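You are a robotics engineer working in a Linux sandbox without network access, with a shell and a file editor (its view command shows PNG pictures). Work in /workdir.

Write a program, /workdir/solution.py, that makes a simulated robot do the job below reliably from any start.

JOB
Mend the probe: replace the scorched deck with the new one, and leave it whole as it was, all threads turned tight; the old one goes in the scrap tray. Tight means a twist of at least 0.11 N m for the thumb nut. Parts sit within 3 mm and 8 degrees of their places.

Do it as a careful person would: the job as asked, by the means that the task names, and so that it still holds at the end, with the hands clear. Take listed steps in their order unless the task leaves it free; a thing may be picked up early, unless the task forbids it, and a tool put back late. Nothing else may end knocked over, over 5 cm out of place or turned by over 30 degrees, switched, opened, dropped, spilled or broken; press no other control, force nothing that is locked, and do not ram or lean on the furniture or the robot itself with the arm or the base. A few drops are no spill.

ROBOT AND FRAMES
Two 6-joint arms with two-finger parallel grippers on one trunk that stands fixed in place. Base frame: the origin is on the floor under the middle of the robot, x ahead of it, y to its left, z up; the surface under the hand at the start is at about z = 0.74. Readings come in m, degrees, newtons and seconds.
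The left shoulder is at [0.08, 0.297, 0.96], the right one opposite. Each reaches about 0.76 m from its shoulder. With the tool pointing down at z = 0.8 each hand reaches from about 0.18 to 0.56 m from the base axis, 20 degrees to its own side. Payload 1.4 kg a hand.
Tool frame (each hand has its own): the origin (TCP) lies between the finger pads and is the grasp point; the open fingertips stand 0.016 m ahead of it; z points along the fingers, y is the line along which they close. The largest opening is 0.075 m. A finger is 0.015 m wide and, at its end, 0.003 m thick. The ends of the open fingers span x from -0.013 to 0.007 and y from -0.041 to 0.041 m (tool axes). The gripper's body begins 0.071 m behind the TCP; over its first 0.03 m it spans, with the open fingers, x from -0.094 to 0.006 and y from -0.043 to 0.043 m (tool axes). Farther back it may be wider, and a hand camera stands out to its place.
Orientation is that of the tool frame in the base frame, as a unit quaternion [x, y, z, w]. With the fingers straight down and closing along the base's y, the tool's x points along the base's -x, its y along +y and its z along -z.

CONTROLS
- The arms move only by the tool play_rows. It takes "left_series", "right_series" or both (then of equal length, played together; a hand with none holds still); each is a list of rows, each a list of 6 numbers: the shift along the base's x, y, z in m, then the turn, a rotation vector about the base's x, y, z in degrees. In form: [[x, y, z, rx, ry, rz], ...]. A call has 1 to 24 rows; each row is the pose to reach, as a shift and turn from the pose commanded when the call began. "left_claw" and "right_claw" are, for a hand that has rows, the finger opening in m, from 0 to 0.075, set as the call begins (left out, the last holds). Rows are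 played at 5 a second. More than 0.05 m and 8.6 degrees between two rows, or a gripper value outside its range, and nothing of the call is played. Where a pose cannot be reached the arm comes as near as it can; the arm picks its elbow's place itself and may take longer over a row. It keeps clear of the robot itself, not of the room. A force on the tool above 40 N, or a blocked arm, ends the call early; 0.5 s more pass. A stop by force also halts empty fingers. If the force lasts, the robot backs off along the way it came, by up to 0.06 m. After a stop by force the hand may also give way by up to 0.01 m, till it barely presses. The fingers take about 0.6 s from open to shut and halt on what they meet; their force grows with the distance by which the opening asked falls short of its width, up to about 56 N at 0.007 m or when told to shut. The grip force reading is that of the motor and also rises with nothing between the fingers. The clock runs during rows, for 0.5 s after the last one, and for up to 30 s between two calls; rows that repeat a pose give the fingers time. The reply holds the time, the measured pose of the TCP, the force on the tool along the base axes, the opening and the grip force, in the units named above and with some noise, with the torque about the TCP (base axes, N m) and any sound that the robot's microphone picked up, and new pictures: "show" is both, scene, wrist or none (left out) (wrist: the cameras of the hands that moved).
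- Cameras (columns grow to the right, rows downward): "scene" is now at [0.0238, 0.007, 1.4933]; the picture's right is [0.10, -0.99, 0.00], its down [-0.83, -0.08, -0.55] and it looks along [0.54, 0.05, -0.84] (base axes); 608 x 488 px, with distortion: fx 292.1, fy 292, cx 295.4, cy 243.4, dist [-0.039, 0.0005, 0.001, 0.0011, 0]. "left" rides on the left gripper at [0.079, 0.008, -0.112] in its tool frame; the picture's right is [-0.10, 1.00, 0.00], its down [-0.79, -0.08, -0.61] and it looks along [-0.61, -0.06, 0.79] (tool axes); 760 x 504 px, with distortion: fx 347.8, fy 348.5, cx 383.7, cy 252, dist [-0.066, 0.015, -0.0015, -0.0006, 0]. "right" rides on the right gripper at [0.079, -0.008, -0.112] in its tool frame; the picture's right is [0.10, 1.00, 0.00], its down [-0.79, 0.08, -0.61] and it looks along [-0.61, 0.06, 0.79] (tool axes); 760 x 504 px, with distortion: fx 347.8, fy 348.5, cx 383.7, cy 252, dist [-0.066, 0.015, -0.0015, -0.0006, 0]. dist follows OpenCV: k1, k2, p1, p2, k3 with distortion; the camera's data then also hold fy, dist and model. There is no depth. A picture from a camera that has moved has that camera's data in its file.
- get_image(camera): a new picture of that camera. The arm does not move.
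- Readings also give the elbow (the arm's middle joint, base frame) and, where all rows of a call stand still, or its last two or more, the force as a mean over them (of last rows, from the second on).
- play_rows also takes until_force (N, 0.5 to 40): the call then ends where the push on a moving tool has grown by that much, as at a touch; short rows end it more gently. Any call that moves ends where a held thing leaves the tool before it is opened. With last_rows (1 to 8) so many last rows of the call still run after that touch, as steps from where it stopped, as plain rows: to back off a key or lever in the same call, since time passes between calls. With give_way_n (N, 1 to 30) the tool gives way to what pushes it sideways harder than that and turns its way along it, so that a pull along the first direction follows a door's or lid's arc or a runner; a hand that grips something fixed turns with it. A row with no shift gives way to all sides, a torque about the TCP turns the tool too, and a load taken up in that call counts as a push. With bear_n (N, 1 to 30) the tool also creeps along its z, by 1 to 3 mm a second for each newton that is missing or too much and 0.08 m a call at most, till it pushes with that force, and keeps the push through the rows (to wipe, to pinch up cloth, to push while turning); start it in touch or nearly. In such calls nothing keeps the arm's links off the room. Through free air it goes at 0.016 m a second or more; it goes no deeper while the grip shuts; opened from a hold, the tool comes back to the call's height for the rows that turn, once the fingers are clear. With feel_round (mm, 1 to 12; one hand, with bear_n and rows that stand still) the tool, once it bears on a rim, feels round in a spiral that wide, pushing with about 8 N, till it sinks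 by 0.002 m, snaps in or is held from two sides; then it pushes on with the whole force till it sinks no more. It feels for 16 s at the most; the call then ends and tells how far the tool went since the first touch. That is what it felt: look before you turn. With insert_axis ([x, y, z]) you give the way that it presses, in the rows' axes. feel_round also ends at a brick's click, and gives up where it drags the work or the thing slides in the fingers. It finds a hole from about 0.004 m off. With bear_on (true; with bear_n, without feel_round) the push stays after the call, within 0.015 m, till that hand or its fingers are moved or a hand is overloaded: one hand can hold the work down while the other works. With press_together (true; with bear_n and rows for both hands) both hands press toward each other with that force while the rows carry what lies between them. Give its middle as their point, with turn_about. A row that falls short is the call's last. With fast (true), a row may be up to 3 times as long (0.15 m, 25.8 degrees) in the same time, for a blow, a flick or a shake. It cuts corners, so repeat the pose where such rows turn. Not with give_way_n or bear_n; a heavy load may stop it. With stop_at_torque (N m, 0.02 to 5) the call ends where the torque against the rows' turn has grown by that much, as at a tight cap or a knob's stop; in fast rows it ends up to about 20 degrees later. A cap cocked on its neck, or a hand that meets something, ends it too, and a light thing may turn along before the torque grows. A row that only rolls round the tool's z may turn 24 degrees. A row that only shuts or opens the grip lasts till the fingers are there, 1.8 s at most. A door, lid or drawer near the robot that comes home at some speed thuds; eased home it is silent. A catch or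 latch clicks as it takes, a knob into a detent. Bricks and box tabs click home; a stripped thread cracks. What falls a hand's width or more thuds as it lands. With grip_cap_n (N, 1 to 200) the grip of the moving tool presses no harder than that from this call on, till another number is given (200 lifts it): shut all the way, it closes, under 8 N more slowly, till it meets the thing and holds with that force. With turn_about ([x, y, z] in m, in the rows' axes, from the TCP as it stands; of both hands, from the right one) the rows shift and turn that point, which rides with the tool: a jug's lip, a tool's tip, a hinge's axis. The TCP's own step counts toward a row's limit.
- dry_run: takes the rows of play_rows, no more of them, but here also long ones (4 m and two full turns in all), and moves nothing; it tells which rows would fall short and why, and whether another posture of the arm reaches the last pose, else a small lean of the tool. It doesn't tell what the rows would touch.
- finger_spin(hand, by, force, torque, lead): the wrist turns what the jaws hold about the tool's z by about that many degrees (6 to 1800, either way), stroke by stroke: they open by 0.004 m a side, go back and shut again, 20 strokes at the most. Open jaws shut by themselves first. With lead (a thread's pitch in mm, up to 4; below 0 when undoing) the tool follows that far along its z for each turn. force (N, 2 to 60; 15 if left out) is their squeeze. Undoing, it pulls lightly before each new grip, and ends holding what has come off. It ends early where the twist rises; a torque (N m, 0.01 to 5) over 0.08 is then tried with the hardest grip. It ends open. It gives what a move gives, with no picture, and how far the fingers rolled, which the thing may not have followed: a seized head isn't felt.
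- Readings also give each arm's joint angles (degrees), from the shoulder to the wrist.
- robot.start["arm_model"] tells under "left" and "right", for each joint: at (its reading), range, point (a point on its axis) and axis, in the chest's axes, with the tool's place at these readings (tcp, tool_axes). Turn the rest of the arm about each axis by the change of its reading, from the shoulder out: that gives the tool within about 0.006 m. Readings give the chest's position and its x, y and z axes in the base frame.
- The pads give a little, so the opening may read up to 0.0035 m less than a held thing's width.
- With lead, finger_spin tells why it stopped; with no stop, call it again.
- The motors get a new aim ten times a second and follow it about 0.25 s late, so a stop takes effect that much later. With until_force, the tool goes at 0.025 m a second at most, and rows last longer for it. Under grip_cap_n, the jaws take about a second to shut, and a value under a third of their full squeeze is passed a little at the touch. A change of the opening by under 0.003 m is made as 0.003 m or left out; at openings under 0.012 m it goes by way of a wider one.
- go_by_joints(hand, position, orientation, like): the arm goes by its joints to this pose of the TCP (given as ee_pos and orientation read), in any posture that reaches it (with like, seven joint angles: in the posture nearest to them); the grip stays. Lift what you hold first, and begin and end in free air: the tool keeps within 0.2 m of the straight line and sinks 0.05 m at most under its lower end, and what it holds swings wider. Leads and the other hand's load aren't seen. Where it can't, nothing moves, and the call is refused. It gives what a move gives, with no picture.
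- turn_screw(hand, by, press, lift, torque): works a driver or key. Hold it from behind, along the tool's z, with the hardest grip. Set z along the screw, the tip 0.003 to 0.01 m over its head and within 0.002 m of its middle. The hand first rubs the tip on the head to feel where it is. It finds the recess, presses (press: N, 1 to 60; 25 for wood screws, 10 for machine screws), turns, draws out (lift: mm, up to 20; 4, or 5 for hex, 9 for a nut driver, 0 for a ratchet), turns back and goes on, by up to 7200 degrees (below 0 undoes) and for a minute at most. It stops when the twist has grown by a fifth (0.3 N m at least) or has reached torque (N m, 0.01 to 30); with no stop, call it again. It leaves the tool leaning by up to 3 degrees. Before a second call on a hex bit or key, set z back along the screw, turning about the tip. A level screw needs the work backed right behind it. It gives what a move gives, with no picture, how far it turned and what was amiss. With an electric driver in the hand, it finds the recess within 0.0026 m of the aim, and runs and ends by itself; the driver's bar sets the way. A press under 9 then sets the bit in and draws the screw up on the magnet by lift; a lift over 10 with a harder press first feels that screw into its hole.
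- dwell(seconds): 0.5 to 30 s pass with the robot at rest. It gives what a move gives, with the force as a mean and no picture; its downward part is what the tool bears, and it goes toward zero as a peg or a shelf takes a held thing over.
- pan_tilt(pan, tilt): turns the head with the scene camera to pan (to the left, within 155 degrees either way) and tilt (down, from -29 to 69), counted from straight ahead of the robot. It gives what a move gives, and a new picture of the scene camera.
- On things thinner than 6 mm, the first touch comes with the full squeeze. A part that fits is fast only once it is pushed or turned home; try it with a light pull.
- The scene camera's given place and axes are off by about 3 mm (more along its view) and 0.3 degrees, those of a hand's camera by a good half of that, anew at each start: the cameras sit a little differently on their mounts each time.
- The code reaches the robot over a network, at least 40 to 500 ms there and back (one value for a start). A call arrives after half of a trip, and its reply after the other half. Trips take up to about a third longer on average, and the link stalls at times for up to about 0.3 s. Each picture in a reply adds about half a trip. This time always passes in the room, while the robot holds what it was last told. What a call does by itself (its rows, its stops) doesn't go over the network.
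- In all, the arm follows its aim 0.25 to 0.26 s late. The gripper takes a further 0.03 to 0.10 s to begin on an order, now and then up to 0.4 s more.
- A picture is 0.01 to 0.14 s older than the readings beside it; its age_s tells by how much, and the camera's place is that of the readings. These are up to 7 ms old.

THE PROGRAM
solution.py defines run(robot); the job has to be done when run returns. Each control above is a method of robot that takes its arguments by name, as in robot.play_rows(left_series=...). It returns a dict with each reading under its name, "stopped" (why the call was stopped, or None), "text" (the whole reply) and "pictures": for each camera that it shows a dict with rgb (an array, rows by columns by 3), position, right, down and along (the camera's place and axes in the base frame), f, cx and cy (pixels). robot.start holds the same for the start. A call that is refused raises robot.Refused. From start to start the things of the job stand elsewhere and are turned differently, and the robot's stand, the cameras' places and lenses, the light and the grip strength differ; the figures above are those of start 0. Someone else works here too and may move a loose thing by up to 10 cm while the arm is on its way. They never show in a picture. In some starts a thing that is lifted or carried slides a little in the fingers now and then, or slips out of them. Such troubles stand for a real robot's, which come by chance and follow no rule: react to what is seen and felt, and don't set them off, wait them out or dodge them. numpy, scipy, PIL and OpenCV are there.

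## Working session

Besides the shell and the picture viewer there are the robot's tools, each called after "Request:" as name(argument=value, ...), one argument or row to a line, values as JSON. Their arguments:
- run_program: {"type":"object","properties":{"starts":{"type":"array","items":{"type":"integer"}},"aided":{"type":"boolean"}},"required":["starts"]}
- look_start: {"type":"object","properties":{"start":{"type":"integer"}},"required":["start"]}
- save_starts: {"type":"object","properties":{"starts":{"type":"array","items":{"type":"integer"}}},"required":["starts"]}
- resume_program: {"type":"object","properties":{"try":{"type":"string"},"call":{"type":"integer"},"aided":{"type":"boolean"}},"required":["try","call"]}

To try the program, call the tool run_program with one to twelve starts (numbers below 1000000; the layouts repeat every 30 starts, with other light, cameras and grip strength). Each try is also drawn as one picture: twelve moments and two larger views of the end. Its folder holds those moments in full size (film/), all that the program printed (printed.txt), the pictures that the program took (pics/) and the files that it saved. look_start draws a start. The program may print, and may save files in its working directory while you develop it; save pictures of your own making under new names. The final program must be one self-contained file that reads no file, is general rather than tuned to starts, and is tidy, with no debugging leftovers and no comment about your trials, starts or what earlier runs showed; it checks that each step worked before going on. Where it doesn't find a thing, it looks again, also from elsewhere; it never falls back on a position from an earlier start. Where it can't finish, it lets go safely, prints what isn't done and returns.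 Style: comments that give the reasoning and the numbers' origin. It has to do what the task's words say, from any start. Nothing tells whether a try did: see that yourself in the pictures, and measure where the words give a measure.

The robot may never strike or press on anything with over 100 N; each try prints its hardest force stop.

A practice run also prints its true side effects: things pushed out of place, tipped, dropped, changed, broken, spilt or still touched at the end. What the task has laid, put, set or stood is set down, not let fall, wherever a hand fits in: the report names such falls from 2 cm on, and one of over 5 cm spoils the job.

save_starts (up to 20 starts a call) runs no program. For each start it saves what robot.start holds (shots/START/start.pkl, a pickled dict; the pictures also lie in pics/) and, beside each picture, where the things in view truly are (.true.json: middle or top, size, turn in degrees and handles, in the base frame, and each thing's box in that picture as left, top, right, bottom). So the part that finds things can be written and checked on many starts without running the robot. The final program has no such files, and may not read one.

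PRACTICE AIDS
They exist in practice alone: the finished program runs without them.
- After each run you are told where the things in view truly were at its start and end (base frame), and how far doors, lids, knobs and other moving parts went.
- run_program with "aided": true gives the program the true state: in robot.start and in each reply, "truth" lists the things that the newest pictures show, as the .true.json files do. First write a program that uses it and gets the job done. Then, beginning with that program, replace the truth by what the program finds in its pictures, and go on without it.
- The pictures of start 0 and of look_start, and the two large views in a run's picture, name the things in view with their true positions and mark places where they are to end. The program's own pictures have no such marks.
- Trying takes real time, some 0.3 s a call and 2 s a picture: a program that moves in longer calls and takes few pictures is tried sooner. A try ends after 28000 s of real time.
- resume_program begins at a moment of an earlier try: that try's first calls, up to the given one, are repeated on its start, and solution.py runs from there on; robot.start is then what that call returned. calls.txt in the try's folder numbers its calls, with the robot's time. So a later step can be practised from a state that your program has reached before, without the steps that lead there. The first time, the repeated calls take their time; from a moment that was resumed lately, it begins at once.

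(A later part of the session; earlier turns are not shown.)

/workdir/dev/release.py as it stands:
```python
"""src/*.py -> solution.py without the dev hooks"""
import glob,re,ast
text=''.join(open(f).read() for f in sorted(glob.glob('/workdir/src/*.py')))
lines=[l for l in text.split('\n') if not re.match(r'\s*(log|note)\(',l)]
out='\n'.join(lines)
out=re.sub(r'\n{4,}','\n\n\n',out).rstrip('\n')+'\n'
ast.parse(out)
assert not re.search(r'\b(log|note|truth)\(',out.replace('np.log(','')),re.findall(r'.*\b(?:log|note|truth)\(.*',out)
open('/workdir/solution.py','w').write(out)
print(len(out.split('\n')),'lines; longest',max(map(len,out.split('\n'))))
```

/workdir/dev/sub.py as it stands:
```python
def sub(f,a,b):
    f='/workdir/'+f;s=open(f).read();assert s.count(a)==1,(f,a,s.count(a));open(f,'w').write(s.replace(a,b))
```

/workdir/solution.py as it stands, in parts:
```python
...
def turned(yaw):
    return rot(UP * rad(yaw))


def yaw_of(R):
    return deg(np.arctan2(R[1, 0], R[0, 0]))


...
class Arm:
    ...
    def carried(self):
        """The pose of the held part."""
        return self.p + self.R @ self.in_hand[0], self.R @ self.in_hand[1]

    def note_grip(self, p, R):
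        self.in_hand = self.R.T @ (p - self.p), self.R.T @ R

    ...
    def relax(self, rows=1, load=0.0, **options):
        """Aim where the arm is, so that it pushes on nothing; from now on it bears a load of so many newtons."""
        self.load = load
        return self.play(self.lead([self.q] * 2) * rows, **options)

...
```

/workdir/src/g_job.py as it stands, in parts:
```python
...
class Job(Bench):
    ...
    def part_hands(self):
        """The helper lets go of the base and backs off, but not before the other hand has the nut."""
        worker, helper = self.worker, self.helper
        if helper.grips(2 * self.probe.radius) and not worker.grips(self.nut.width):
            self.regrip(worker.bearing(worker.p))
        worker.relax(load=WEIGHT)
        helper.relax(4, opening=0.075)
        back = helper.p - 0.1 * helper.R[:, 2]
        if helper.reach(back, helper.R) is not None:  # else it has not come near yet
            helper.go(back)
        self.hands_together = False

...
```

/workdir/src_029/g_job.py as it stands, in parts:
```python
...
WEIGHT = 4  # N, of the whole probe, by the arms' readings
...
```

```bash
cd /workdir && head -3 runs/041_start2011/calls.txt; grep -n dwell runs/041_start2011/calls.txt; ls runs/041_start2011/pics | wc -l; ls runs/041_start2011/pics | head -5; cat mont.py; cat src/f_job.py
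```

```text
1 0.9 s go_by_joints
2 3.0 s play_rows
3 3.8 s go_by_joints
269:269 520.3 s dwell
463:463 892.2 s dwell
479:479 916.7 s dwell
426
000_left.json
000_left.png
000_right.json
000_right.png
000_scene.json
import sys
from PIL import Image
out=sys.argv[1]; cols=int(sys.argv[2]); sc=float(sys.argv[3]); fs=sys.argv[4:]
ims=[Image.open(f).convert('RGB') for f in fs]
ims=[i.resize((int(i.width*sc),int(i.height*sc)),Image.LANCZOS) for i in ims]
w=max(i.width for i in ims);h=max(i.height for i in ims)
W=Image.new('RGB',(w*cols,h*((len(ims)+cols-1)//cols)))
for k,i in enumerate(ims): W.paste(i,((k%cols)*w,(k//cols)*h))
W.save(out)


# ---------------------------------------------------------------------------------------------
# The bench: what stands where, and how things are found, taken and stood somewhere
# ---------------------------------------------------------------------------------------------

class Bench:
    def __init__(self, robot):
        self.robot = robot
        self.arms = self.worker, self.helper = Arm(robot, "left"), Arm(robot, "right")
        self.worker.other, self.helper.other = self.helper, self.worker
        # The lowest deck is taken with the hand leaning back, or the rod would meet the hand's body.
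        self.old = Part("scorched deck", GREEN, 25, 10, 18, 30, 2, 30, pitch=-12)
        self.new = Part("new deck", GREEN, 25, 10, 18, 30, 2, 30, pitch=-12)
        self.decks = [Part("camera deck", PURPLE, 25, 10, 18, 48, 2, 30),
                      Part("compass deck", BLUE, 25, 10, 18, 66, 2, 30),
                      Part("radio deck", YELLOW, 25, 10, 18, 84, 2, 30)]
        self.shell = Part("shell", None, 29, 72, 72, 30, 50, 15)
        self.lid = Part("lid", RED, 29, 10, 10, 102, 2.5, 30)
        self.nut = Part("nut", None, 11.7, 14, 14, 117, 1.5, 30)
        self.probe, self.tray = Probe([self.old, *self.decks], self.shell, self.lid, self.nut), Tray()
        self.stack, self.on_table = self.probe.stack, [self.probe, self.new, self.tray]
        self.table = None

    def others(self, thing):
        return [other for other in self.on_table if other is not thing and other.p is not None
                and not (other is self.probe and thing in self.stack)]

    def holder(self, part):
        return next((arm for arm in self.arms if arm.held is part), None)

    # ----- Seeing

    def survey(self, things, pan=0):
        """With the hands out of the way, map the table and find these things by the scene camera.
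        Returns those that it does not find."""
        for arm in self.arms:
            self.rest(arm)
        view = View(self.robot.pan_tilt(pan=pan, tilt=56)["pictures"]["scene"])
        self.table, missing = Table(view), []
        for thing in things:
            fits = [Fit(view, thing.shape(marks=False), p, R, (5, 3, 0.3, 5), (4,))
                    for p, R in thing.candidates(view, AHEAD, 0.55)
                    if -thing.radius - 0.04 < self.table.room(p) < 0.005
                    and all(apart(p, other.p) > 0.035 for other in self.others(thing))]
            fit = max(fits, key=lambda fit: fit.good, default=None)
            log("survey", thing.name, [(f.p[:2] * 1e3, round(f.good, 2)) for f in fits])
            if fit is None or thing.merit(view, fit) < (0.5 if thing is self.tray else 0.55):
                note(view, fit, "survey " + thing.name, None)
                missing.append(thing)
            else:
                thing.p, thing.R = at(fit.p), turned(yaw_of(fit.R)) if thing is self.tray else thing.R
        return missing

    def locate(self, arm, view, thing, reach=0.045, floor=0.0):
        """Find a thing that stands within reach of where it was, so high up, in a hand's picture.
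        Returns by how much it stands higher than that."""
        for other in self.others(thing):
            if other not in (self.tray, self.shell) and (other.p - view.t) @ view.R[:, 2] > 0.05:
                view.block(other.hull())

        def free(p):  # the tray's label has round letters, like the nut's hole
            return all(other.gap(at(p)) > 0.005 for other in self.others(thing)
                       if other is not self.tray or thing is self.nut)

        fit = find_thing(view, thing, reach, floor, arm.doubt(thing.p), free)
        note(view, fit, "locate " + thing.name, thing.p)
        if thing.fallen:
            lying = find_fallen(view, thing, reach, arm.doubt(thing.p), free, fit.p, arm.bearing(thing.p) + 180)
            note(view, lying, "fallen " + thing.name, thing.p)
            log("   merits %.2f %.2f" % (thing.merit(view, fit), thing.merit(view, lying)))
            # A part that was last seen lying has the benefit of the doubt.
            if thing.merit(view, lying) + 0.2 * (tilt_of(thing.R) > 60) > max(thing.merit(view, fit), 0.55):
                thing.p, thing.R = lying.p, lying.R
                return 0.0
        if thing.merit(view, fit) < (0.55 if reach > 0.02 else 0.45):  # on bare table a fit gets up to 0.4
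            raise Lost(thing)
        if thing.fallen and tilt_of(thing.R) > 5:
            thing.R = np.eye(3)
        thing.fallen &= norm(view.t - fit.p) > 0.25  # only a close look proves that it stands
        if thing.keyed:
            R = fit.R @ turned(key_yaw(view, fit.p, fit.R, thing.hue))
            fit = Fit(view, thing.shape(), fit.p, R, (1, 1, arm.doubt(thing.p)[1], 3), (3,))
            note(view, fit, "keyed " + thing.name, thing.p)
        excess = fit.p[2] - TABLE - floor
        if thing is not self.tray:
            arm.learn(view, fit, thing, floor)
        thing.p = fit.p
        if thing.keyed or thing is self.tray:
            thing.R = turned(yaw_of(fit.R))
        return excess

    def search(self, thing):
        """Look for a thing that is hidden or has been moved or dropped: with a hand's camera from several
        sides, and in between with the scene camera. That one is too far off to tell the nut or the shell."""
        if thing.p is None:  # the one place that the scene camera does not see is behind the probe
            thing.p = at(AHEAD) if self.probe.p is None else at(self.probe.p + 0.08 * unit(self.probe.p * [1, 1, 0]))
        for swing, pan in ((0, 0), (60, 20), (-60, -20)):
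            for arm in sorted(self.arms, key=lambda arm: apart(thing.p, arm.shoulder)):
                # From 0.06 m before it and 0.19 m up, the picture takes in 0.13 m all round it.
                yaw = arm.bearing(thing.p) + swing
                pitch = np.clip(250 * (apart(thing.p, arm.shoulder) - 0.38), 0, 25)
                p, R = at(thing.p - turned(yaw) @ [0.06 + 0.006 * pitch, 0, 0], 0.19), orient(yaw, pitch)
                if arm.held is None and arm.reach(p, R) is not None:
                    view, arm.watched = self.travel(arm, p, R, opening=0.075, look=True), None
                    for reach in (0.04, 0.14):
                        with suppress(Lost):
                            self.locate(arm, view, thing, reach)
                            return
                    break
            if thing.hue is not None and not self.survey([thing], pan) and not thing.fallen:
                return
        thing.fallen = thing not in (self.tray, self.probe)
        raise Trouble(f"the {thing.name} is nowhere to be seen on the table")

    def see_held(self, arm, view):
        """Find the held part in the fingers, in which it may have slid."""
        part, (p, R) = arm.held, arm.carried()
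        shape = part.fallen_shape(view, p, R) if part.fallen else part.shape()
        fit = Fit(view, shape, p, R, (2, 2, 1, 2))
        if fit.good < 0.6 and not part.fallen:
            fit = max(fit, Fit(view, shape, p, R, (6, 6, 8, 8), (22, 10, 4)), key=lambda fit: fit.good)
        note(view, fit, "held " + part.name, p)
        if arm.opening < part.width - 0.005:
            raise Trouble(f"the {part.name} is not in the fingers")
        part.p, part.R = (fit.p, fit.R) if fit.good > 0.45 else (p, R)
        arm.note_grip(part.p, part.R)
        if part is not self.shell:
            view.block(part.hull())

    # ----- Moving, gripping and setting down

    def travel_height(self, arm):
        """Of the TCP, for the fingers and all that hangs from them to pass 20 mm over the probe."""
        hang = 0.017 if arm.held is None else max(0.017, norm(arm.in_hand[0]) + 0.005)
        return TABLE + self.probe.top + 0.02 + hang

    def travel(self, arm, p, R, **options):
        self.rest(arm.other)
        return arm.travel(p, R, self.travel_height(arm), **options)

    def rest(self, arm):
        """Out to the side, where the arm hides nothing and is not in the other's way."""
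        R = orient(40 * arm.outward)
        p = at(np.r_[arm.shoulder, 0] - 0.25 * R[:, 0], 0.24)
        if norm(arm.p - p) > 0.03:
            arm.travel(p, R, self.travel_height(arm))

    def hover(self, arm, part, p, R):
        """Bring the open hand over a part that was last seen at p, and find it from there."""
        view = self.travel(arm, grip_point(part, p, R) + 0.05 * UP, R, opening=part.opening, look=True)
        self.locate(arm, view, part)

    def close_on(self, arm, part, R, look, higher=0.0):
        """Come down on a part, looking again on the way, for it may be moved at any time; then grip it."""
        def target():
            return grip_point(part, part.foot(part.p, part.R) + higher * UP, R)

        look(arm.go(target() + 0.02 * UP, R, look=True))
        for _ in range(3):
            arm.settle(target(), R, 0.0015)
            look(arm.hold(look=True))
            if norm((target() - arm.p) / [0.0028, 0.0028, 0.0018]) < 1:
                break
        arm.note_grip(part.p, part.R)
        view = arm.relax(5, opening=0.0, squeeze=part.squeeze, look=True)
        log("   shut", part.name, (target() - arm.p) * 1e3, arm.opening)
        arm.watched = None
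        if not arm.grips(part.width):
            arm.relax(3, opening=part.opening)
            raise Trouble(f"the fingers missed the {part.name}")
        arm.held, arm.load = part, WEIGHT * (part is self.probe)
        (self.stack if part in self.stack else self.on_table).remove(part)
        self.see_held(arm, view)

    def release(self, arm, opening=None):
        part, (p, R) = arm.held, arm.carried()
        part.p, part.R = p, R if part.fallen else turned(yaw_of(R))
        arm.relax(3, opening=opening or part.opening)
        arm.held = arm.watched = None

    def set_down(self, arm, p, heading, pitch=None, opening=None):
        """Stand the held part at p, which is just below it, and look that it stands."""
        part, (tcp, R) = arm.held, arm.holding(p, heading, pitch)
        for depth in (0.004, 0.010, 0.016):
            arm.go(tcp - depth * UP, R, step=0.006)
            log("   down", (arm.p - tcp) * 1e3, arm.force)
            if arm.p[2] > tcp[2] - depth + 0.0025:  # the arm stops short: the part stands
                break
        if arm.p[2] > tcp[2] + 0.008:
            self.table.take(p, part.radius + 0.01)
            raise Trouble(f"something lies where the {part.name} was to go")
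        self.release(arm, opening)
        self.on_table.append(part)
        lift = 0.035 + 0.06 * abs(R[2, 0])  # the camera of a pitched hand is low, and would not see into the tray
        view = arm.play(arm.lead(arm.column(arm.p, arm.R, arm.p[2] + lift)), look=True)
        self.locate(arm, view, part, 0.025, p[2] - TABLE)

    def fetch(self, part, goal):
        """Get a part into a hand so that it can go on to its goal, by way of other places if need be."""
        for _ in range(10):
            arm = self.holder(part)
            if arm is not None:
                if goal(arm, *arm.held_as()) < np.inf:
                    return arm
                self.park(arm, goal)
            p, yaw = part.p, yaw_of(part.R)
            grip = self.best_grip(part, p, yaw, goal) or self.best_grip(part, p, yaw, anyhow)
            if grip is None:
                raise Trouble(f"no hand can get at the {part.name}")
            _, arm, swing, pitch = grip
            log("PICK", part.name, arm.side, swing, pitch, part.p * 1e3, "cost %.1f" % grip[0])
            R = orient(arm.bearing(p) + swing, pitch)
            self.hover(arm, part, p, R)
            if apart(part.p, p) < 0.012 and abs(wrap(yaw_of(part.R) - yaw)) < 10:  # else the choice is made anew
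                self.close_on(arm, part, R, lambda view: self.locate(arm, view, part, 0.012))
        raise Trouble(f"the {part.name} can't be brought into the right grip")

    def park(self, arm, goal):
        """Stand the held part near the probe, so that it can be taken from there for its goal;
        failing that, so that it can be taken at all, and go on from there in another grip."""
        part, (pitch, twist) = arm.held, arm.held_as()
        options = [(apart(p, self.probe.p) / 0.2 + abs(swing) / 180 + lack(self.table.room(p), 0.05) / 0.04, p, swing)
                   for p in self.free_spots(part, 0.022) if apart(p, arm.shoulder) > 0.19 for swing in SWINGS]

        def to_put(p, swing):
            return hindrance(arm, part, p, swing, pitch, self.others(part))

        def to_take(goal, p, swing):
            grip = self.best_grip(part, p, arm.bearing(p) + swing + twist, goal)
            return 0.3 * grip[0] if grip else np.inf

        best = cheapest(options, to_put, partial(to_take, goal)) or cheapest(options, to_put, partial(to_take, anyhow))
        if best is None:
            raise Trouble(f"there is no room on the table for the {part.name}")
        _, p, swing = best
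        log("PARK", part.name, arm.side, swing, p * 1e3, "cost %.1f" % best[0])
        heading = arm.bearing(p) + swing
        self.see_held(arm, self.travel(arm, *arm.holding(p + 0.02 * UP, heading), look=True))
        self.set_down(arm, p, heading)

    def stand_up(self, part):
        """Right a fallen part. The hand takes it pitched one way and sets it down pitched the other way,
        which turns it by up to 90 degrees; so a deck upside down goes by way of its rim."""
        for _ in range(8):
            if not part.fallen:
                return
            arm, p, axis = self.holder(part), part.foot(part.p, part.R), part.R[:, 2]
            if arm is not None:
                self.lay_down(arm)
                continue
            grip = self.righting_grip(part, part.p, part.R)
            if grip is None:
                break
            _, arm, swing, pitch = grip
            log("RIGHT", part.name, arm.side, swing, pitch, p * 1e3, axis, "cost %.1f" % grip[0])
            R = orient(arm.bearing(p) + swing, pitch)
            self.hover(arm, part, p, R)
            if part.fallen and apart(part.foot(part.p, part.R), p) < 0.015 and norm(part.R[:, 2] - axis) < 0.15:
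                self.close_on(arm, part, R, lambda view: self.locate(arm, view, part, 0.012))
        raise Trouble(f"the {part.name} has fallen over and can't be stood up")

    def lay_down(self, arm):
        """Set a fallen part down as far righted as this grip allows: upright, on its side, or as it lay."""
        part, upright = arm.held, arm.held_as()[0]
        pitches = [upright - np.sign(upright) * tilt for tilt in (0, 90, 180)]
        pitch = next((pitch for pitch in pitches if overpitch(pitch) < 15), 0)
        stands = pitch == upright
        higher = 0 if stands else part.radius - 0.005  # on its rim a part is held higher: 1 mm gives 0.4 degrees
        pitch = np.clip(pitch, *STEEPEST + np.array([-400, 400]) * higher)
        spots = self.free_spots(part, 0.022 + part.face / 4)[::5]

        def surcharge(p, swing):
            tcp, R = arm.holding(p, arm.bearing(p) + swing, pitch)
            pose = tcp + R @ arm.in_hand[0], R @ arm.in_hand[1]
            cost = self.awkward(arm, part, part.foot(*pose), swing, pitch)
            if stands or cost == np.inf:
                return cost
            grip = self.righting_grip(part, *pose)
            return cost + 0.3 * grip[0] if grip else np.inf

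        best = cheapest([(apart(p, part.p) / 0.2 + abs(swing) / 180 + lack(self.table.room(p), 0.06) / 0.02,
                          p, swing) for p in spots for swing in SWINGS], surcharge)
        if best is None:
            raise Trouble(f"there is no room on the table for the {part.name}")
        _, p, swing = best
        log("LAY", part.name, arm.side, swing, pitch, upright, p * 1e3, "cost %.1f" % best[0])
        heading = arm.bearing(p) + swing
        self.see_held(arm, self.travel(arm, *arm.holding(p + 0.02 * UP, heading, pitch), look=True))
        self.set_down(arm, p, heading, pitch)

    # ----- Choosing

    def awkward(self, arm, part, p, swing, pitch):
        """The hindrance of a hand that may come so low that it needs bare table under its body too."""
        R = orient(arm.bearing(p) + swing, pitch)
        points = grip_point(part, p, R) + hand_points(R, part.opening)
        low = points[(points[:, 2] < TABLE + 0.04) & (apart(points, p) > 0.07)]
        return hindrance(arm, part, p, swing, pitch, self.others(part)) + 4 * (self.table.room(low) < 0).any()

    def righting_grip(self, part, p, R):
        """The cheapest (cost, arm, swing, pitch) to take a fallen part: the fingers close across its axis,
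        and what a stroke can't right is a drawback for every 10 degrees."""
        foot, options = part.foot(p, R), []
        for arm in self.arms:
            along = deg(np.arctan2(R[1, 2], R[0, 2])) - arm.bearing(foot)
            for swing in SWINGS if abs(R[2, 2]) > 0.98 else wrap(along + np.array([0, 180])):
                for pitch in (*STEEPEST, 0, 27):
                    left = overpitch(pitch_of(R.T @ orient(arm.bearing(foot) + swing, pitch)))
                    options.append((abs(swing) / 90 + left / 10 + (arm is self.helper), arm, swing, pitch))
        return cheapest(options, lambda arm, swing, pitch: self.awkward(arm, part, foot, swing, pitch))

    def best_grip(self, part, p, yaw, goal):
        """The cheapest (cost, arm, swing, pitch) to take a part that stands so. goal(arm, pitch, twist) is
        the cost of what is to be done with it then; twist is the part's yaw from the hand's heading."""
        options = [(abs(swing) / 90 + abs(pitch) / 20 + (arm is self.helper)
                    + goal(arm, pitch, wrap(yaw - arm.bearing(p) - swing)), arm, swing, pitch)
                   for arm in self.arms for swing in SWINGS for pitch in {part.pitch, *PITCHES}]

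        def surcharge(arm, swing, pitch):
            tips = p + np.outer([1, -1], turned(arm.bearing(p) + swing)[:, 1]) * (part.radius + 0.03)
            cramped = np.sum(self.table.room(tips) < -0.005) * (part is not self.probe)
            return cramped + hindrance(arm, part, p, swing, pitch, self.others(part))

        return cheapest([option for option in options if option[0] < np.inf], surcharge)

    def free_spots(self, part, gap):
        """Where the part would stand on bare table, this far from everything else, and farther from
        the two things that the hand must get at while all the rest stands about."""
        spots = self.table.spots(part.radius + 0.008)
        for other in self.others(part):
            spots = spots[other.gap(spots) > part.radius + gap + 0.03 * (other in (self.probe, self.new))]
        return spots
```

```bash
cd /workdir && sed -n '255,310p' runs/041_start2011/calls.txt | awk '{printf "%s:%s:%s  ", $1,$2,$4}'; echo; ls runs/041_start2011/pics | grep png | awk -F_ '$1>=255 && $1<=320' | tr '\n' ' '; echo; ls runs/041_start2011/pics | grep png | tail -30 | tr '\n' ' '; sed -n '455,480p' runs/041_start2011/calls.txt | awk '{printf "%s:%s:%s  ", $1,$2,$4}'
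```

```text
255:497.3:play_rows  256:498.5:play_rows  257:499.6:play_rows  258:500.9:play_rows  259:502.3:play_rows  260:503.4:play_rows  261:506.4:play_rows  262:507.9:play_rows  263:509.7:play_rows  264:511.1:play_rows  265:512.6:play_rows  266:513.7:play_rows  267:515.8:play_rows  268:518.7:play_rows  269:520.3:dwell  270:521.6:play_rows  271:522.5:go_by_joints  272:523.3:go_by_joints  273:525.6:play_rows  274:531.4:play_rows  275:533.6:play_rows  276:535.8:play_rows  277:537.4:play_rows  278:538.4:play_rows  279:540.9:play_rows  280:542.9:play_rows  281:547.4:play_rows  282:549.0:play_rows  283:550.3:play_rows  284:551.8:play_rows  285:553.4:play_rows  286:558.9:play_rows  287:560.2:play_rows  288:562.4:play_rows  289:565.5:play_rows  290:567.1:play_rows  291:568.7:play_rows  292:569.8:play_rows  293:572.0:play_rows  294:574.0:play_rows  295:576.3:play_rows  296:578.3:play_rows  297:579.8:play_rows  298:581.3:play_rows  299:582.8:play_rows  300:583.8:play_rows  301:585.5:play_rows  302:586.9:play_rows  303:588.4:play_rows  304:589.5:play_rows  305:591.0:play_rows  306:592.3:play_rows  307:593.6:play_rows  308:594.9:play_rows  309:596.1:play_rows  310:597.4:play_rows  
261_left.png 263_left.png 264_left.png 266_left.png 267_left.png 269_left.png 272_left.png 279_left.png 281_left.png 282_left.png 284_left.png 285_left.png 287_left.png 294_left.png 300_left.png 302_left.png 303_left.png 307_left.png 309_left.png 315_left.png 316_left.png 317_left.png 320_left.png 
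431_right.png 432_right.png 433_right.png 434_right.png 445_left.png 457_left.png 468_left.png 484_left.png 487_left.png 489_right.png 490_right.png 496_right.png 497_right.png 499_right.png 500_right.png 503_right.png 507_left.png 508_left.png 511_left.png 512_left.png 513_left.png 514_left.png 520_left.png 521_left.png 522_left.png 524_left.png 525_left.png 526_left.png 527_left.png 530_left.png 455:879.4:play_rows  456:880.9:play_rows  457:882.6:play_rows  458:884.0:play_rows  459:885.1:play_rows  460:887.2:play_rows  461:888.6:play_rows  462:890.4:play_rows  463:892.2:dwell  464:893.4:play_rows  465:894.4:play_rows  466:895.2:go_by_joints  467:896.1:go_by_joints  468:899.0:play_rows  469:900.5:play_rows  470:901.9:play_rows  471:903.6:play_rows  472:904.6:play_rows  473:906.6:play_rows  474:908.0:play_rows  475:910.4:play_rows  476:912.2:play_rows  477:913.6:play_rows  478:914.8:play_rows  479:916.7:dwell  480:919.5:play_rows  
```

```bash
cd /workdir/runs/041_start2011/pics && cat 294_left.json | head -c 900; echo; F=$(ls | grep png | awk -F_ '$1>=279 && $1<=345' | head -24); echo $F; python3 /workdir/mont.py /tmp/m.png 5 0.4 $F
```

```text
{"position": [0.2793, 0.2787, 1.0063], "right": [0.218, 0.9759, -0.0141], "down": [0.8284, -0.1773, 0.5313], "along": [0.5161, -0.1275, -0.8471], "f": 347.8, "cx": 383.7, "cy": 252.0, "fy": 348.5, "dist": [-0.066, 0.015, -0.0015, -0.0006, 0], "model": "radial", "age_s": 0.03}
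279_left.png 281_left.png 282_left.png 284_left.png 285_left.png 287_left.png 294_left.png 300_left.png 302_left.png 303_left.png 307_left.png 309_left.png 315_left.png 316_left.png 317_left.png 320_left.png 321_left.png 324_left.png 327_left.png 330_left.png 332_left.png 333_left.png 335_left.png 337_left.png
```

View /tmp/m.png

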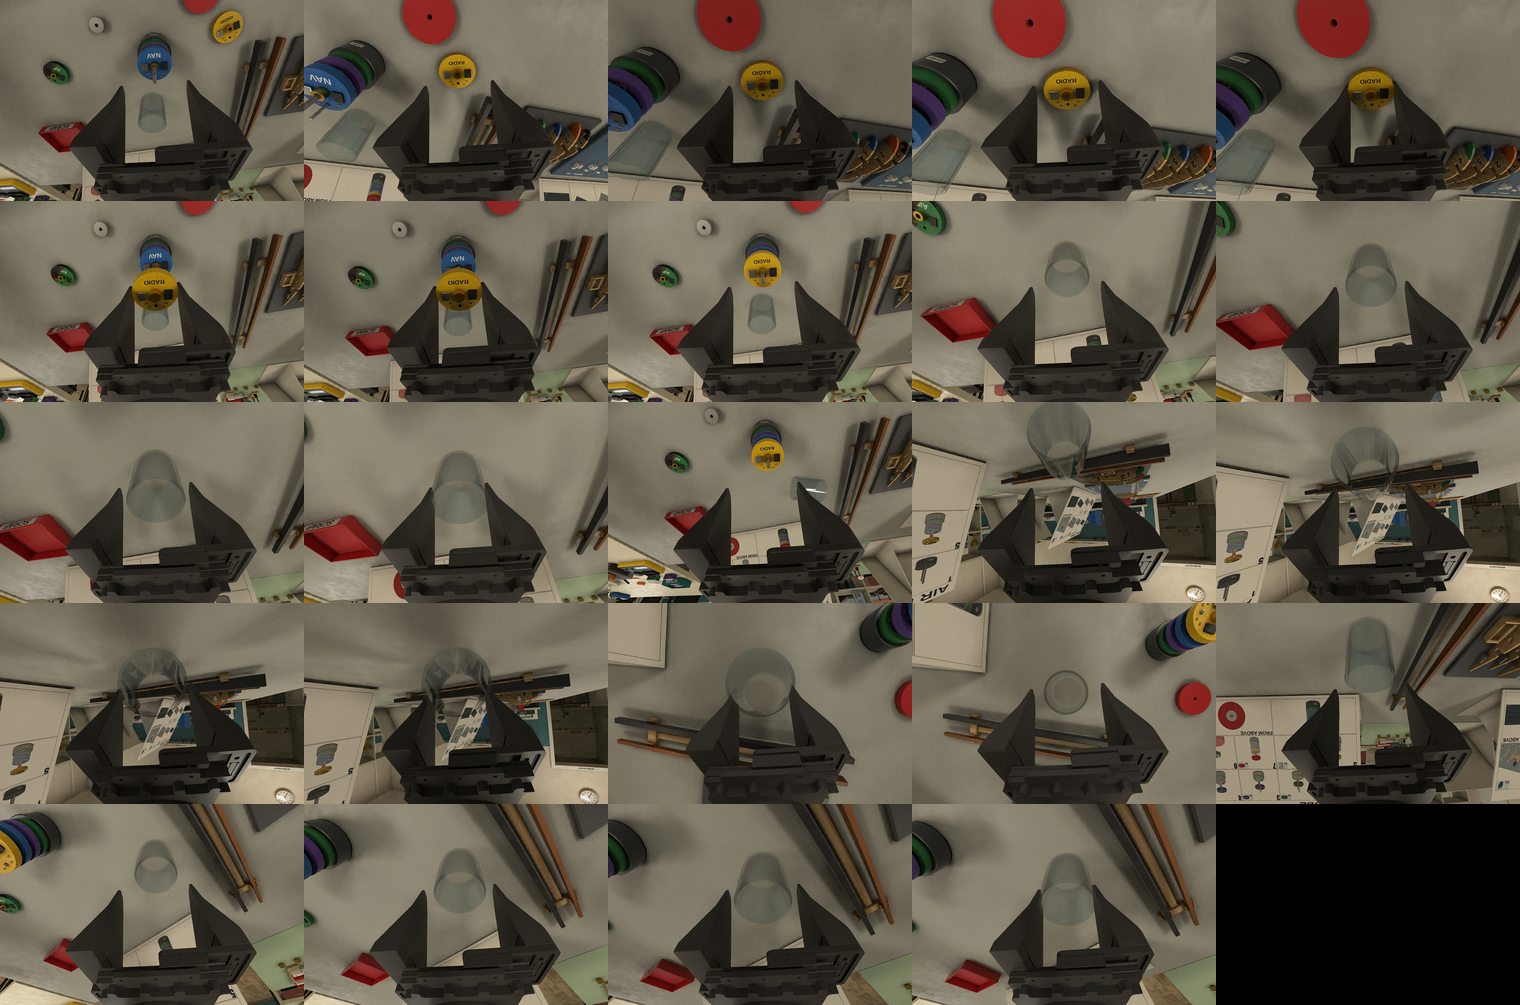

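```bash
cd /workdir && cat src/d_arm.py
```

```text
# ---------------------------------------------------------------------------------------------
# An arm: joint-space aims that allow for friction, and a model of where the tool truly is
# ---------------------------------------------------------------------------------------------

JOINTS = [0, 1, 3, 4, 5, 6]  # of the seven angles read, the third never moves
# Measured in free air: by how much each joint stops short of its aim, and N m per radian of lag.
LAG = rad([0.2, 0.75, 0.5, 0.55, 0.45, 0.4])
STIFFNESS = np.array([80.0, 80, 80, 10, 10, 10])
# A finger's outline as the hand's camera sees it: tool x, outward from the pad, tool z.
FINGER = MM * np.array([(6.7, 22.2, -47.9), (6.6, 7.2, -11.8), (6.5, 2.4, 15.5), (5.8, 0, 15.6),
                        (-4.4, 0, 15.6), (-16.6, 0, 2.1), (-34.5, 1, -17.8)])
# Points on the hand, to keep it off things: its body and wrist, its camera, and one finger.
BODY = MM * np.vstack([lattice([-94, -61, -27, 6], [-45, -15, 15, 45], [-71, -105, -140, -180]),
                       lattice([-95, -70], [-45, -15, 15, 45], [-51]),
                       lattice([64, 94], [-23, 0, 23], [-97, -127]), [(40, 0, -105)]])
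FINGER_SKIN = np.vstack([FINGER, MM * np.array([(-4.4, 3, 15.6), (-16.6, 4, 2.1), (6.6, 5, 2), (6.6, 15, -30),
                                                (-15, 9, -15), (-52, 4, -39), (-20, 15, -40), (7, 30, -62)])])


def hand_points(R, opening):
    finger = FINGER_SKIN + [0, opening / 2, 0]
    return np.vstack([BODY, finger, finger * [1, -1, 1]]) @ R.T


class Arm:
    def __init__(self, robot, side):
        self.robot, self.side = robot, side
        model, chest = robot.start["arm_model"][side], np.array(robot.start["chest position"])
        self.q0, limits = rad(np.array(model["at"])[JOINTS]), rad(np.array(model["range"])[JOINTS])
        self.middle, self.half = limits.mean(1), np.ptp(limits, axis=1) / 2
        self.points, self.axes = np.array(model["point"])[JOINTS] + chest, unit(np.array(model["axis"])[JOINTS])
        self.p0 = np.array(model["tcp"]) + chest
        self.R0 = Rotation.from_matrix(np.array(model["tool_axes"]).T).as_matrix()
        self.shoulder, self.outward = self.points[0, :2], np.sign(self.points[0, 1])
        wrist = self.points[5] + self.axes[5] * ((self.points[4] - self.points[5]) @ self.axes[5])
        self.wrist = self.R0.T @ (wrist - self.p0)  # where the last two axes meet
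        self.links = np.r_[apart(self.points[1], self.shoulder),
                           norm(np.diff([*self.points[1:4], wrist], axis=0), axis=1)]
        angles = self.plane_angles(self.p0, self.R0)
        self.signs = np.sign(self.plane_angles(*self.forward(self.q0 + 0.01)[:2]) - angles)
        self.zeros = self.q0 - self.signs * angles
        # What the readings miss: six joint offsets and the sag of three joints; then the place of the
        # thing being watched. A Kalman filter learns them from things that stand upright on the table.
        self.x = np.zeros(11)
        self.P = np.diag(np.r_[rad([1.5, 1, 1, 1.5, 1.5, 2, 0.3, 0.3, 0.7]), 0, 0] ** 2)
        # The errors turn the tool by degrees, but where it points down ahead of the shoulder they move it by a
        # few mm only. So the model shifts the whole arm back by what they would do there.
        usual = self.reach(at(self.shoulder + [0.3, 0], 0.06), orient(0))
        self.shift_terms = np.vstack([-self.forward(usual)[2][:2] @ self.error_terms(usual), np.zeros(9)])
        self.other = self.watched = self.held = self.in_hand = None
        self.load, self.barred = 0.0, []
        self.read(robot.start)
        self.aim, self.aim_known = self.q.copy(), False
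        view = View(robot.start["pictures"][side])
        self.eye_R, self.eye_t = self.R.T @ view.R, self.R.T @ (view.t - self.p)
        self.find_own_camera(view)

    def forward(self, q):
        """Tool position, orientation and Jacobian."""
        R, t, axes, points = np.eye(3), np.zeros(3), [], []
        for axis, point, turn in zip(self.axes, self.points, rot(self.axes * (q - self.q0)[:, None])):
            axes.append(R @ axis)
            points.append(R @ point + t)
            t, R = t + R @ (point - turn @ point), R @ turn
        p = R @ self.p0 + t
        return p, R @ self.R0, np.vstack([np.cross(axes, p - np.array(points)).T, np.transpose(axes)])

    def error_terms(self, q):
        """How the nine unknowns bend the joints; sag grows with the lever that gravity has."""
        terms = np.eye(6, 9)
        terms[1:4, 6:] = np.diag(self.forward(q)[2][2, 1:4] / 0.3)
        return terms

    def true_pose(self, q):
        p, R, J = self.forward(q + self.error_terms(q) @ self.x[:9])
        return p + self.shift_terms @ self.x[:9], R, J

    def plane_angles(self, p, R):
        """The joints by plane geometry, but for their zeros and signs; the elbow's is 0 out of reach."""
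        ahead, upper, fore, hand = self.links
        wrist = p + R @ self.wrist - np.r_[self.shoulder, self.points[1, 2]]
        bearing = np.arctan2(wrist[1], wrist[0])
        across = np.cos(bearing) * R[1] - np.sin(bearing) * R[0]
        slope = np.arctan2(np.cos(bearing) * R[0, 2] + np.sin(bearing) * R[1, 2], R[2, 2]) % (2 * np.pi)
        x, z = np.hypot(*wrist[:2]) - ahead - hand * np.sin(slope), wrist[2] - hand * np.cos(slope)
        bend = np.arccos(np.clip((x * x + z * z - upper ** 2 - fore ** 2) / (2 * upper * fore), -1, 1))
        lean = np.arctan2(x, z) - np.arctan2(fore * np.sin(bend), upper + fore * np.cos(bend))
        return np.array([bearing, lean, bend, slope - lean - bend, np.arcsin(across[2]), np.arctan2(*across[:2])])

    def reach(self, p, R):
        """Rough joint angles for a pose, or None if it is out of reach. The elbow stays bent by 12
        degrees, and 2 degrees of each range are left for the lead of the aims."""
        angles = self.plane_angles(p, R)
        q = self.zeros + self.signs * angles
        return q if angles[2] > rad(12) and (np.abs(q - self.middle) < self.half - rad(2)).all() else None

    def solve(self, p, R):
        """The readings at which the tool truly has this pose."""
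        q = self.reach(p, R)
        if q is None:
            raise Trouble(f"{np.round(p, 3)} is out of the {self.side} arm's reach")
        p1, R1, J = self.forward(q)
        q = q + np.linalg.solve(J, np.r_[p - p1 - self.shift_terms @ self.x[:9], rotvec(R @ R1.T)])
        return q - self.error_terms(q) @ self.x[:9]

    def carried(self):
        """The pose of the held part."""
        return self.p + self.R @ self.in_hand[0], self.R @ self.in_hand[1]

    def note_grip(self, p, R):
        self.in_hand = self.R.T @ (p - self.p), self.R.T @ R

    def holding(self, p, heading, pitch=None):
        """The tool's pose, at this heading, that holds its part upright at p; or, given the hand's pitch,
        with its lowest corner on the table and its middle over p."""
        if pitch is None:
            R = turned(heading - heading_of(self.in_hand[1].T)) @ self.in_hand[1].T
            return p - R @ self.in_hand[0], R
        R = orient(heading, pitch)
        corners = (self.in_hand[0] + self.held.corners() @ self.in_hand[1].T) @ R.T
        return p - np.r_[corners.mean(0)[:2], corners[:, 2].min()], R

    def held_as(self):
        """The pitch of the hand, and the part's yaw from its heading, when the held part is upright."""
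        return pitch_of(self.in_hand[1].T), wrap(-heading_of(self.in_hand[1].T))

    def bearing(self, xy):
        return deg(np.arctan2(*(xy[:2] - self.shoulder)[::-1]))

    def read(self, reply):
        """Joint angles come to 0.1 degree and the TCP to 0.1 mm; the two together give finer angles."""
        def get(name):
            return np.array(reply[f"{self.side}_{name}"])

        q = rad(get("joint angles")[JOINTS])
        p, R, J = self.forward(q)
        turn = rotvec(Rotation.from_quat(get("orientation")).as_matrix() @ R.T)
        self.q = q + np.linalg.lstsq(np.vstack([J[:3] / 5e-5, J[3:] / 6e-4, np.eye(6) / 5e-4]),
                                     np.r_[(get("ee_pos") - p) / 5e-5, turn / 6e-4, np.zeros(6)], rcond=None)[0]
        self.opening, self.force, self.torque = float(get("opening")), get("force"), get("ft_torque")
        self.p, self.R, self.J = self.true_pose(self.q)
        self.reply = reply

    def in_range(self, q, margin):
        return self.middle + np.clip(q - self.middle, rad(margin) - self.half, self.half - rad(margin))

    def anchor(self):
        """In free air only. go_by_joints takes an absolute pose, so after it the aim is known again.
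        If it is refused, the guessed aim is good enough to get to another place and try there."""
        q = self.in_range(self.q, 2)  # a soft joint may stand beyond its range
        p, R, _ = self.forward(q)
        with suppress(self.robot.Refused):
            self.read(self.robot.go_by_joints(hand=self.side, position=p.tolist(),
                                              orientation=Rotation.from_matrix(R).as_quat().tolist()))
            self.aim, self.aim_known = q, True

    def rows(self, a, b, limit):
        """The way from the joint angles a to b, in steps that shift and turn the tool by less than the limit."""
        (p0, R0, _), (p1, R1, _) = self.forward(a), self.forward(b)
        stops = np.linspace(a, b, int(max(np.array([norm(p1 - p0), norm(rotvec(R1 @ R0.T))]) / limit)) + 2)
        return [b] if len(stops) == 2 else [row for step in zip(stops, stops[1:]) for row in self.rows(*step, limit)]

    def play(self, aims, opening=None, squeeze=None, fast=False, look=False):
        """Pass through these joint aims, a row or more for each. With look, return the camera's view."""
        limit = np.array([0.05, rad(8.6)]) * (2.9 if fast else 0.97)
        aims = self.in_range(np.array([*aims] + [aims[-1]] * look), 0.5)  # a still row settles the arm for a picture
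        rows = [row for step in zip([self.aim, *aims], aims) for row in self.rows(*step, limit)]
        while rows:
            batch, rows = rows[:24], rows[24:]
            p0, R0, _ = self.forward(self.aim)
            series = [np.r_[p - p0, deg(rotvec(R @ R0.T))].tolist() for p, R, _ in map(self.forward, batch)]
            options = {f"{self.side}_claw": opening, "grip_cap_n": squeeze, "fast": fast or None,
                       "show": "wrist" if look and not rows else None}
            self.read(self.robot.play_rows(**{f"{self.side}_series": series},
                                           **{k: v for k, v in options.items() if v is not None}))
            self.aim = batch[-1]
            if self.reply["stopped"]:
                self.guess_aim(self.reply)
                self.other.guess_aim(self.reply)
                raise Trouble(f"the {self.side} arm was stopped: {self.reply['stopped']}")
            if any("out of reach" in name for name in self.reply):  # the call has ended at a row that fell short
                log("   !! SHORT", [v for k, v in self.reply.items() if "out of reach" in k])
                self.guess_aim(self.reply)
                self.barred.append(aims[-1])
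                if rows or np.abs(aims[-1] - self.q).max() > rad(5):
                    raise Trouble(f"the {self.side} arm can't get there")
        return self.view(self.reply) if look else None

    def guess_aim(self, reply):
        """A call that ends early resets the aim. The forces read are the motors' own, so they tell where to."""
        self.read(reply)
        self.aim, self.aim_known = self.q - self.J.T @ np.r_[self.force, self.torque] / STIFFNESS, False

    def lead(self, path, press=0.0):
        """Aims for a path of joint angles: ahead by the lag of each joint that moves, and by what
        the joints must yield to the load and to a push of so many newtons straight down."""
        n, lift = len(path) - 1, self.load - press
        return [b + np.clip((b - a) * n / rad(0.3), -1, 1) * LAG + self.forward(b)[2][2] * lift / STIFFNESS
                for a, b in zip(path, path[1:])]

    def path(self, poses):
        return [self.q, *(self.solve(p, R) for p, R in poses)]

    def go(self, p, R=None, step=0.02, **options):
        """Move the tool along a straight line, so far in each row."""
        turn = rotvec((self.R if R is None else R) @ self.R.T)
        n = int(max(norm(p - self.p) / step, norm(turn) / rad(7))) + 1
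        poses = [(self.p + (p - self.p) * k / n, rot(turn * k / n) @ self.R) for k in range(1, n + 1)]
        return self.play(self.lead(self.path((self.toward(p, R), R) for p, R in poses)), **options)

    def settle(self, p, R, side=0.001, height=0.0015, tries=5):
        """The joints stick and slip, so that a move lands about 1 mm off at random and a move of that
        size does nothing. Come in anew, from above and aside, until one lands well."""
        shift = np.zeros(3)
        for k in range(tries):
            miss = p - self.p
            if norm(miss[:2]) < side and abs(miss[2]) < height:
                return
            way = []
            if norm(miss) < 0.006:
                across = R[:, 1] * np.sign(miss @ R[:, 1]) * (abs(miss @ R[:, 1]) > 0.6 * side)
                way = [(p + 0.007 * UP - 0.003 * across, R)] * 2
                shift += 0.5 * miss * (k > 0)
            start = way[0][0] if way else self.p
            n = int(norm(p - start) / 0.008) + 2
            way += [(start + (p + shift - start) * i / n, R) for i in range(1, n + 1)]
            self.play(self.lead(self.path(way)))

    def toward(self, p, R):
        """p, drawn back toward the shoulder as far as reach demands."""
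        inward = unit(np.r_[self.shoulder - p[:2], 0])
        points = (p + back * inward for back in np.arange(0, 0.2, 0.004))
        return next((point for point in points if self.reach(point, R) is not None), p)

    def above(self, p, R, height):
        """The way from p up to this height."""
        levels = np.linspace(p[2], max(p[2], height), max(int(np.ceil((height - p[2]) / 0.028)), 0) + 1)
        return [self.toward(np.r_[p[:2], z], R) for z in levels]

    def column(self, p, R, height):
        return [self.solve(point, R) for point in self.above(p, R, height)]

    def rise(self, height):
        if self.p[2] < height - 0.005:
            self.play(self.lead(self.column(self.p + 0.004 * UP, self.R, height + 0.001)) or [self.aim])
        if not self.aim_known:
            self.anchor()

    def travel(self, p, R, height, **options):
        """Up to this height, across by the joints (which meets no limit on the way), and down to p."""
        down = self.column(p, R, height)[::-1]
        self.rise(height)
        start, end = self.q, down[0]
        n = int(max(norm(self.true_pose(end)[0] - self.p) / 0.035, np.abs(end - start).max() / rad(7))) + 1
        across = [start + (end - start) * k / n for k in range(n + 1)]
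        for k, q in enumerate(across):
            p1, R1, _ = self.true_pose(q)
            if 0 < k < n and p1[2] < height - 0.005:
                across[k] = self.column(p1, R1, height)[-1]
        return self.play(self.lead(across) + [end] * (len(down) > 1) + self.lead(down), **options)

    def roll(self, p, start, end, press=0.0, lift=0.0):
        """Aims that turn the upright hand about p from one heading to another, and the last angles.
        The TCP lies 40 mm off the wrist's axis, so all joints take part."""
        n = max(int(np.ceil(abs(end - start) / 24)), 1)
        path = self.path([(p + lift * UP * min(1, (n - k) / 2), orient(start + (end - start) * k / n))
                          for k in range(n + 1)])[1:]
        return self.lead(path[:1] * 2, press) + self.lead(path, press), path[-1]

    def hold(self, rows=1, **options):
        return self.play([self.aim] * rows, **options)

    def relax(self, rows=1, load=0.0, **options):
        """Aim where the arm is, so that it pushes on nothing; from now on it bears a load of so many newtons."""
        self.load = load
        return self.play(self.lead([self.q] * 2) * rows, **options)

    def grips(self, width):
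        return abs(self.opening - width + 0.001) < 0.003  # the pads give by about a millimetre

    def view(self, reply):
        view = View(reply["pictures"][self.side])
        view.R, view.t = self.R @ self.eye_R, self.p + self.R @ self.eye_t
        for sign in (1, -1):
            finger = np.vstack([FINGER, MM * np.array([(7, 30, -62), (7, 2, -62), (-70, 2, -60)])])
            corners = self.p + ((finger + [0, self.opening / 2, 0]) * [1, sign, 1]) @ self.R.T
            view.block(corners[1:7])
            view.block(corners[[0, 1, 6, 7, 8, 9]])
        view.blocked[345:] = 1  # from this row on the gripper's body fills the picture
        return view

    def find_own_camera(self, view):
        """The camera sits up to a few mm from where it is said to; the fingers' outline shows where."""
        shape = Shape()
        for sign in (1, -1):
            corners = (FINGER + [0, self.opening / 2, 0]) * [1, sign, 1] / MM
            for a, b in zip(corners, corners[1:]):
                shape.line(*(a, b)[::sign], DARK)
        fit = Fit(view, shape, self.p, self.R, (3, 3, 0.01, 0.01), (16, 5))
        if fit.good > 0.6:
            self.eye_t = self.eye_t - self.R.T @ (fit.p - self.p)

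    def errors(self, p):
        """How errors of the six joints shift and tilt what the camera sees at p."""
        return np.vstack([self.J[:3] + np.cross(self.J[3:].T, p - self.p).T, self.J[3:5]])

    def doubt(self, p):
        """Of height (mm) and tilt (degrees) seen at p: twice what the filter doubts, and a little more."""
        H = self.errors(p) @ self.error_terms(self.q)
        spread = 2 * np.sqrt(np.diag(H @ self.P[:9, :9] @ H.T))
        return 2 + spread[2] / MM, 0.7 + deg(spread[3:].max())

    def learn(self, view, fit, thing, height=0.0):
        """The fit is of a thing that stands upright, so high over the table, and has not moved since
        it became the watched one. Correct the model by it, and the view and the fit to match."""
        if thing is not self.watched:
            self.watched, self.x[9:] = thing, fit.p[:2]
            self.P[9:], self.P[:, 9:] = 0, 0
            self.P[9, 9] = self.P[10, 10] = 0.02 ** 2
        moves = self.errors(fit.p)
        H = np.c_[moves @ self.error_terms(self.q) + np.eye(5, 3) @ self.shift_terms, -np.eye(5, 2)]
        miss = np.r_[at(self.x[9:], height) - fit.p, np.cross(fit.R[:, 2], UP)[:2]]
        # Noise: the fit's (neighbouring edge points err alike, hence the 9), backlash, and the model's.
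        noise = (np.linalg.inv(fit.edges.information / 9 + np.diag([0.05 ** -2] * 3 + [0.3 ** -2] * 3))[:5, :5]
                 + moves @ np.diag(rad([0.1, 0.07, 0.05, 0.06, 0.1, 0.12]) ** 2) @ moves.T
                 + np.diag(np.r_[0.3 * MM, 0.3 * MM, 0.8 * MM, rad([0.1, 0.1])] ** 2))
        S = H @ self.P @ H.T + noise
        if miss @ np.linalg.solve(S, miss) > 30:  # five standard deviations: it has moved or does not stand upright
            log("   SURPRISE", miss * 1e3)
            self.watched = None
            return
        gain = self.P @ H.T @ np.linalg.inv(S)
        self.x, self.P = self.x + gain @ miss, self.P - gain @ S @ gain.T
        self.shoulder = (self.points[0] + self.shift_terms @ self.x[:9])[:2]
        p, R = self.p, self.R
        self.p, self.R, self.J = self.true_pose(self.q)
        for posed, place in ((view, "t"), (fit, "p")):
            setattr(posed, place, self.p + self.R @ R.T @ (getattr(posed, place) - p))
            posed.R = self.R @ R.T @ posed.R
```

```bash
cd /workdir && PYTHONPATH=dev python3 - <<'E'
from sub import sub
sub('src/g_job.py', """        worker.relax(load=WEIGHT)
        helper.relax(4, opening=0.075)
""", """        p, R = worker.carried()
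        worker.note_grip(p, R @ turned(yaw_of(self.probe.R) - yaw_of(R)))  # the nut has turned, the base has not
        worker.relax(load=WEIGHT)
        helper.relax(4, opening=0.075)
""")
E
python3 dev/release.py && awk 'length>120' solution.py; cp solution.py dev/release_042.py; diff dev/release_041.py solution.py
```

```text
1926 lines; longest 119
1591a1592,1593
>         p, R = worker.carried()
>         worker.note_grip(p, R @ turned(yaw_of(self.probe.R) - yaw_of(R)))  # the nut has turned, the base has not
```

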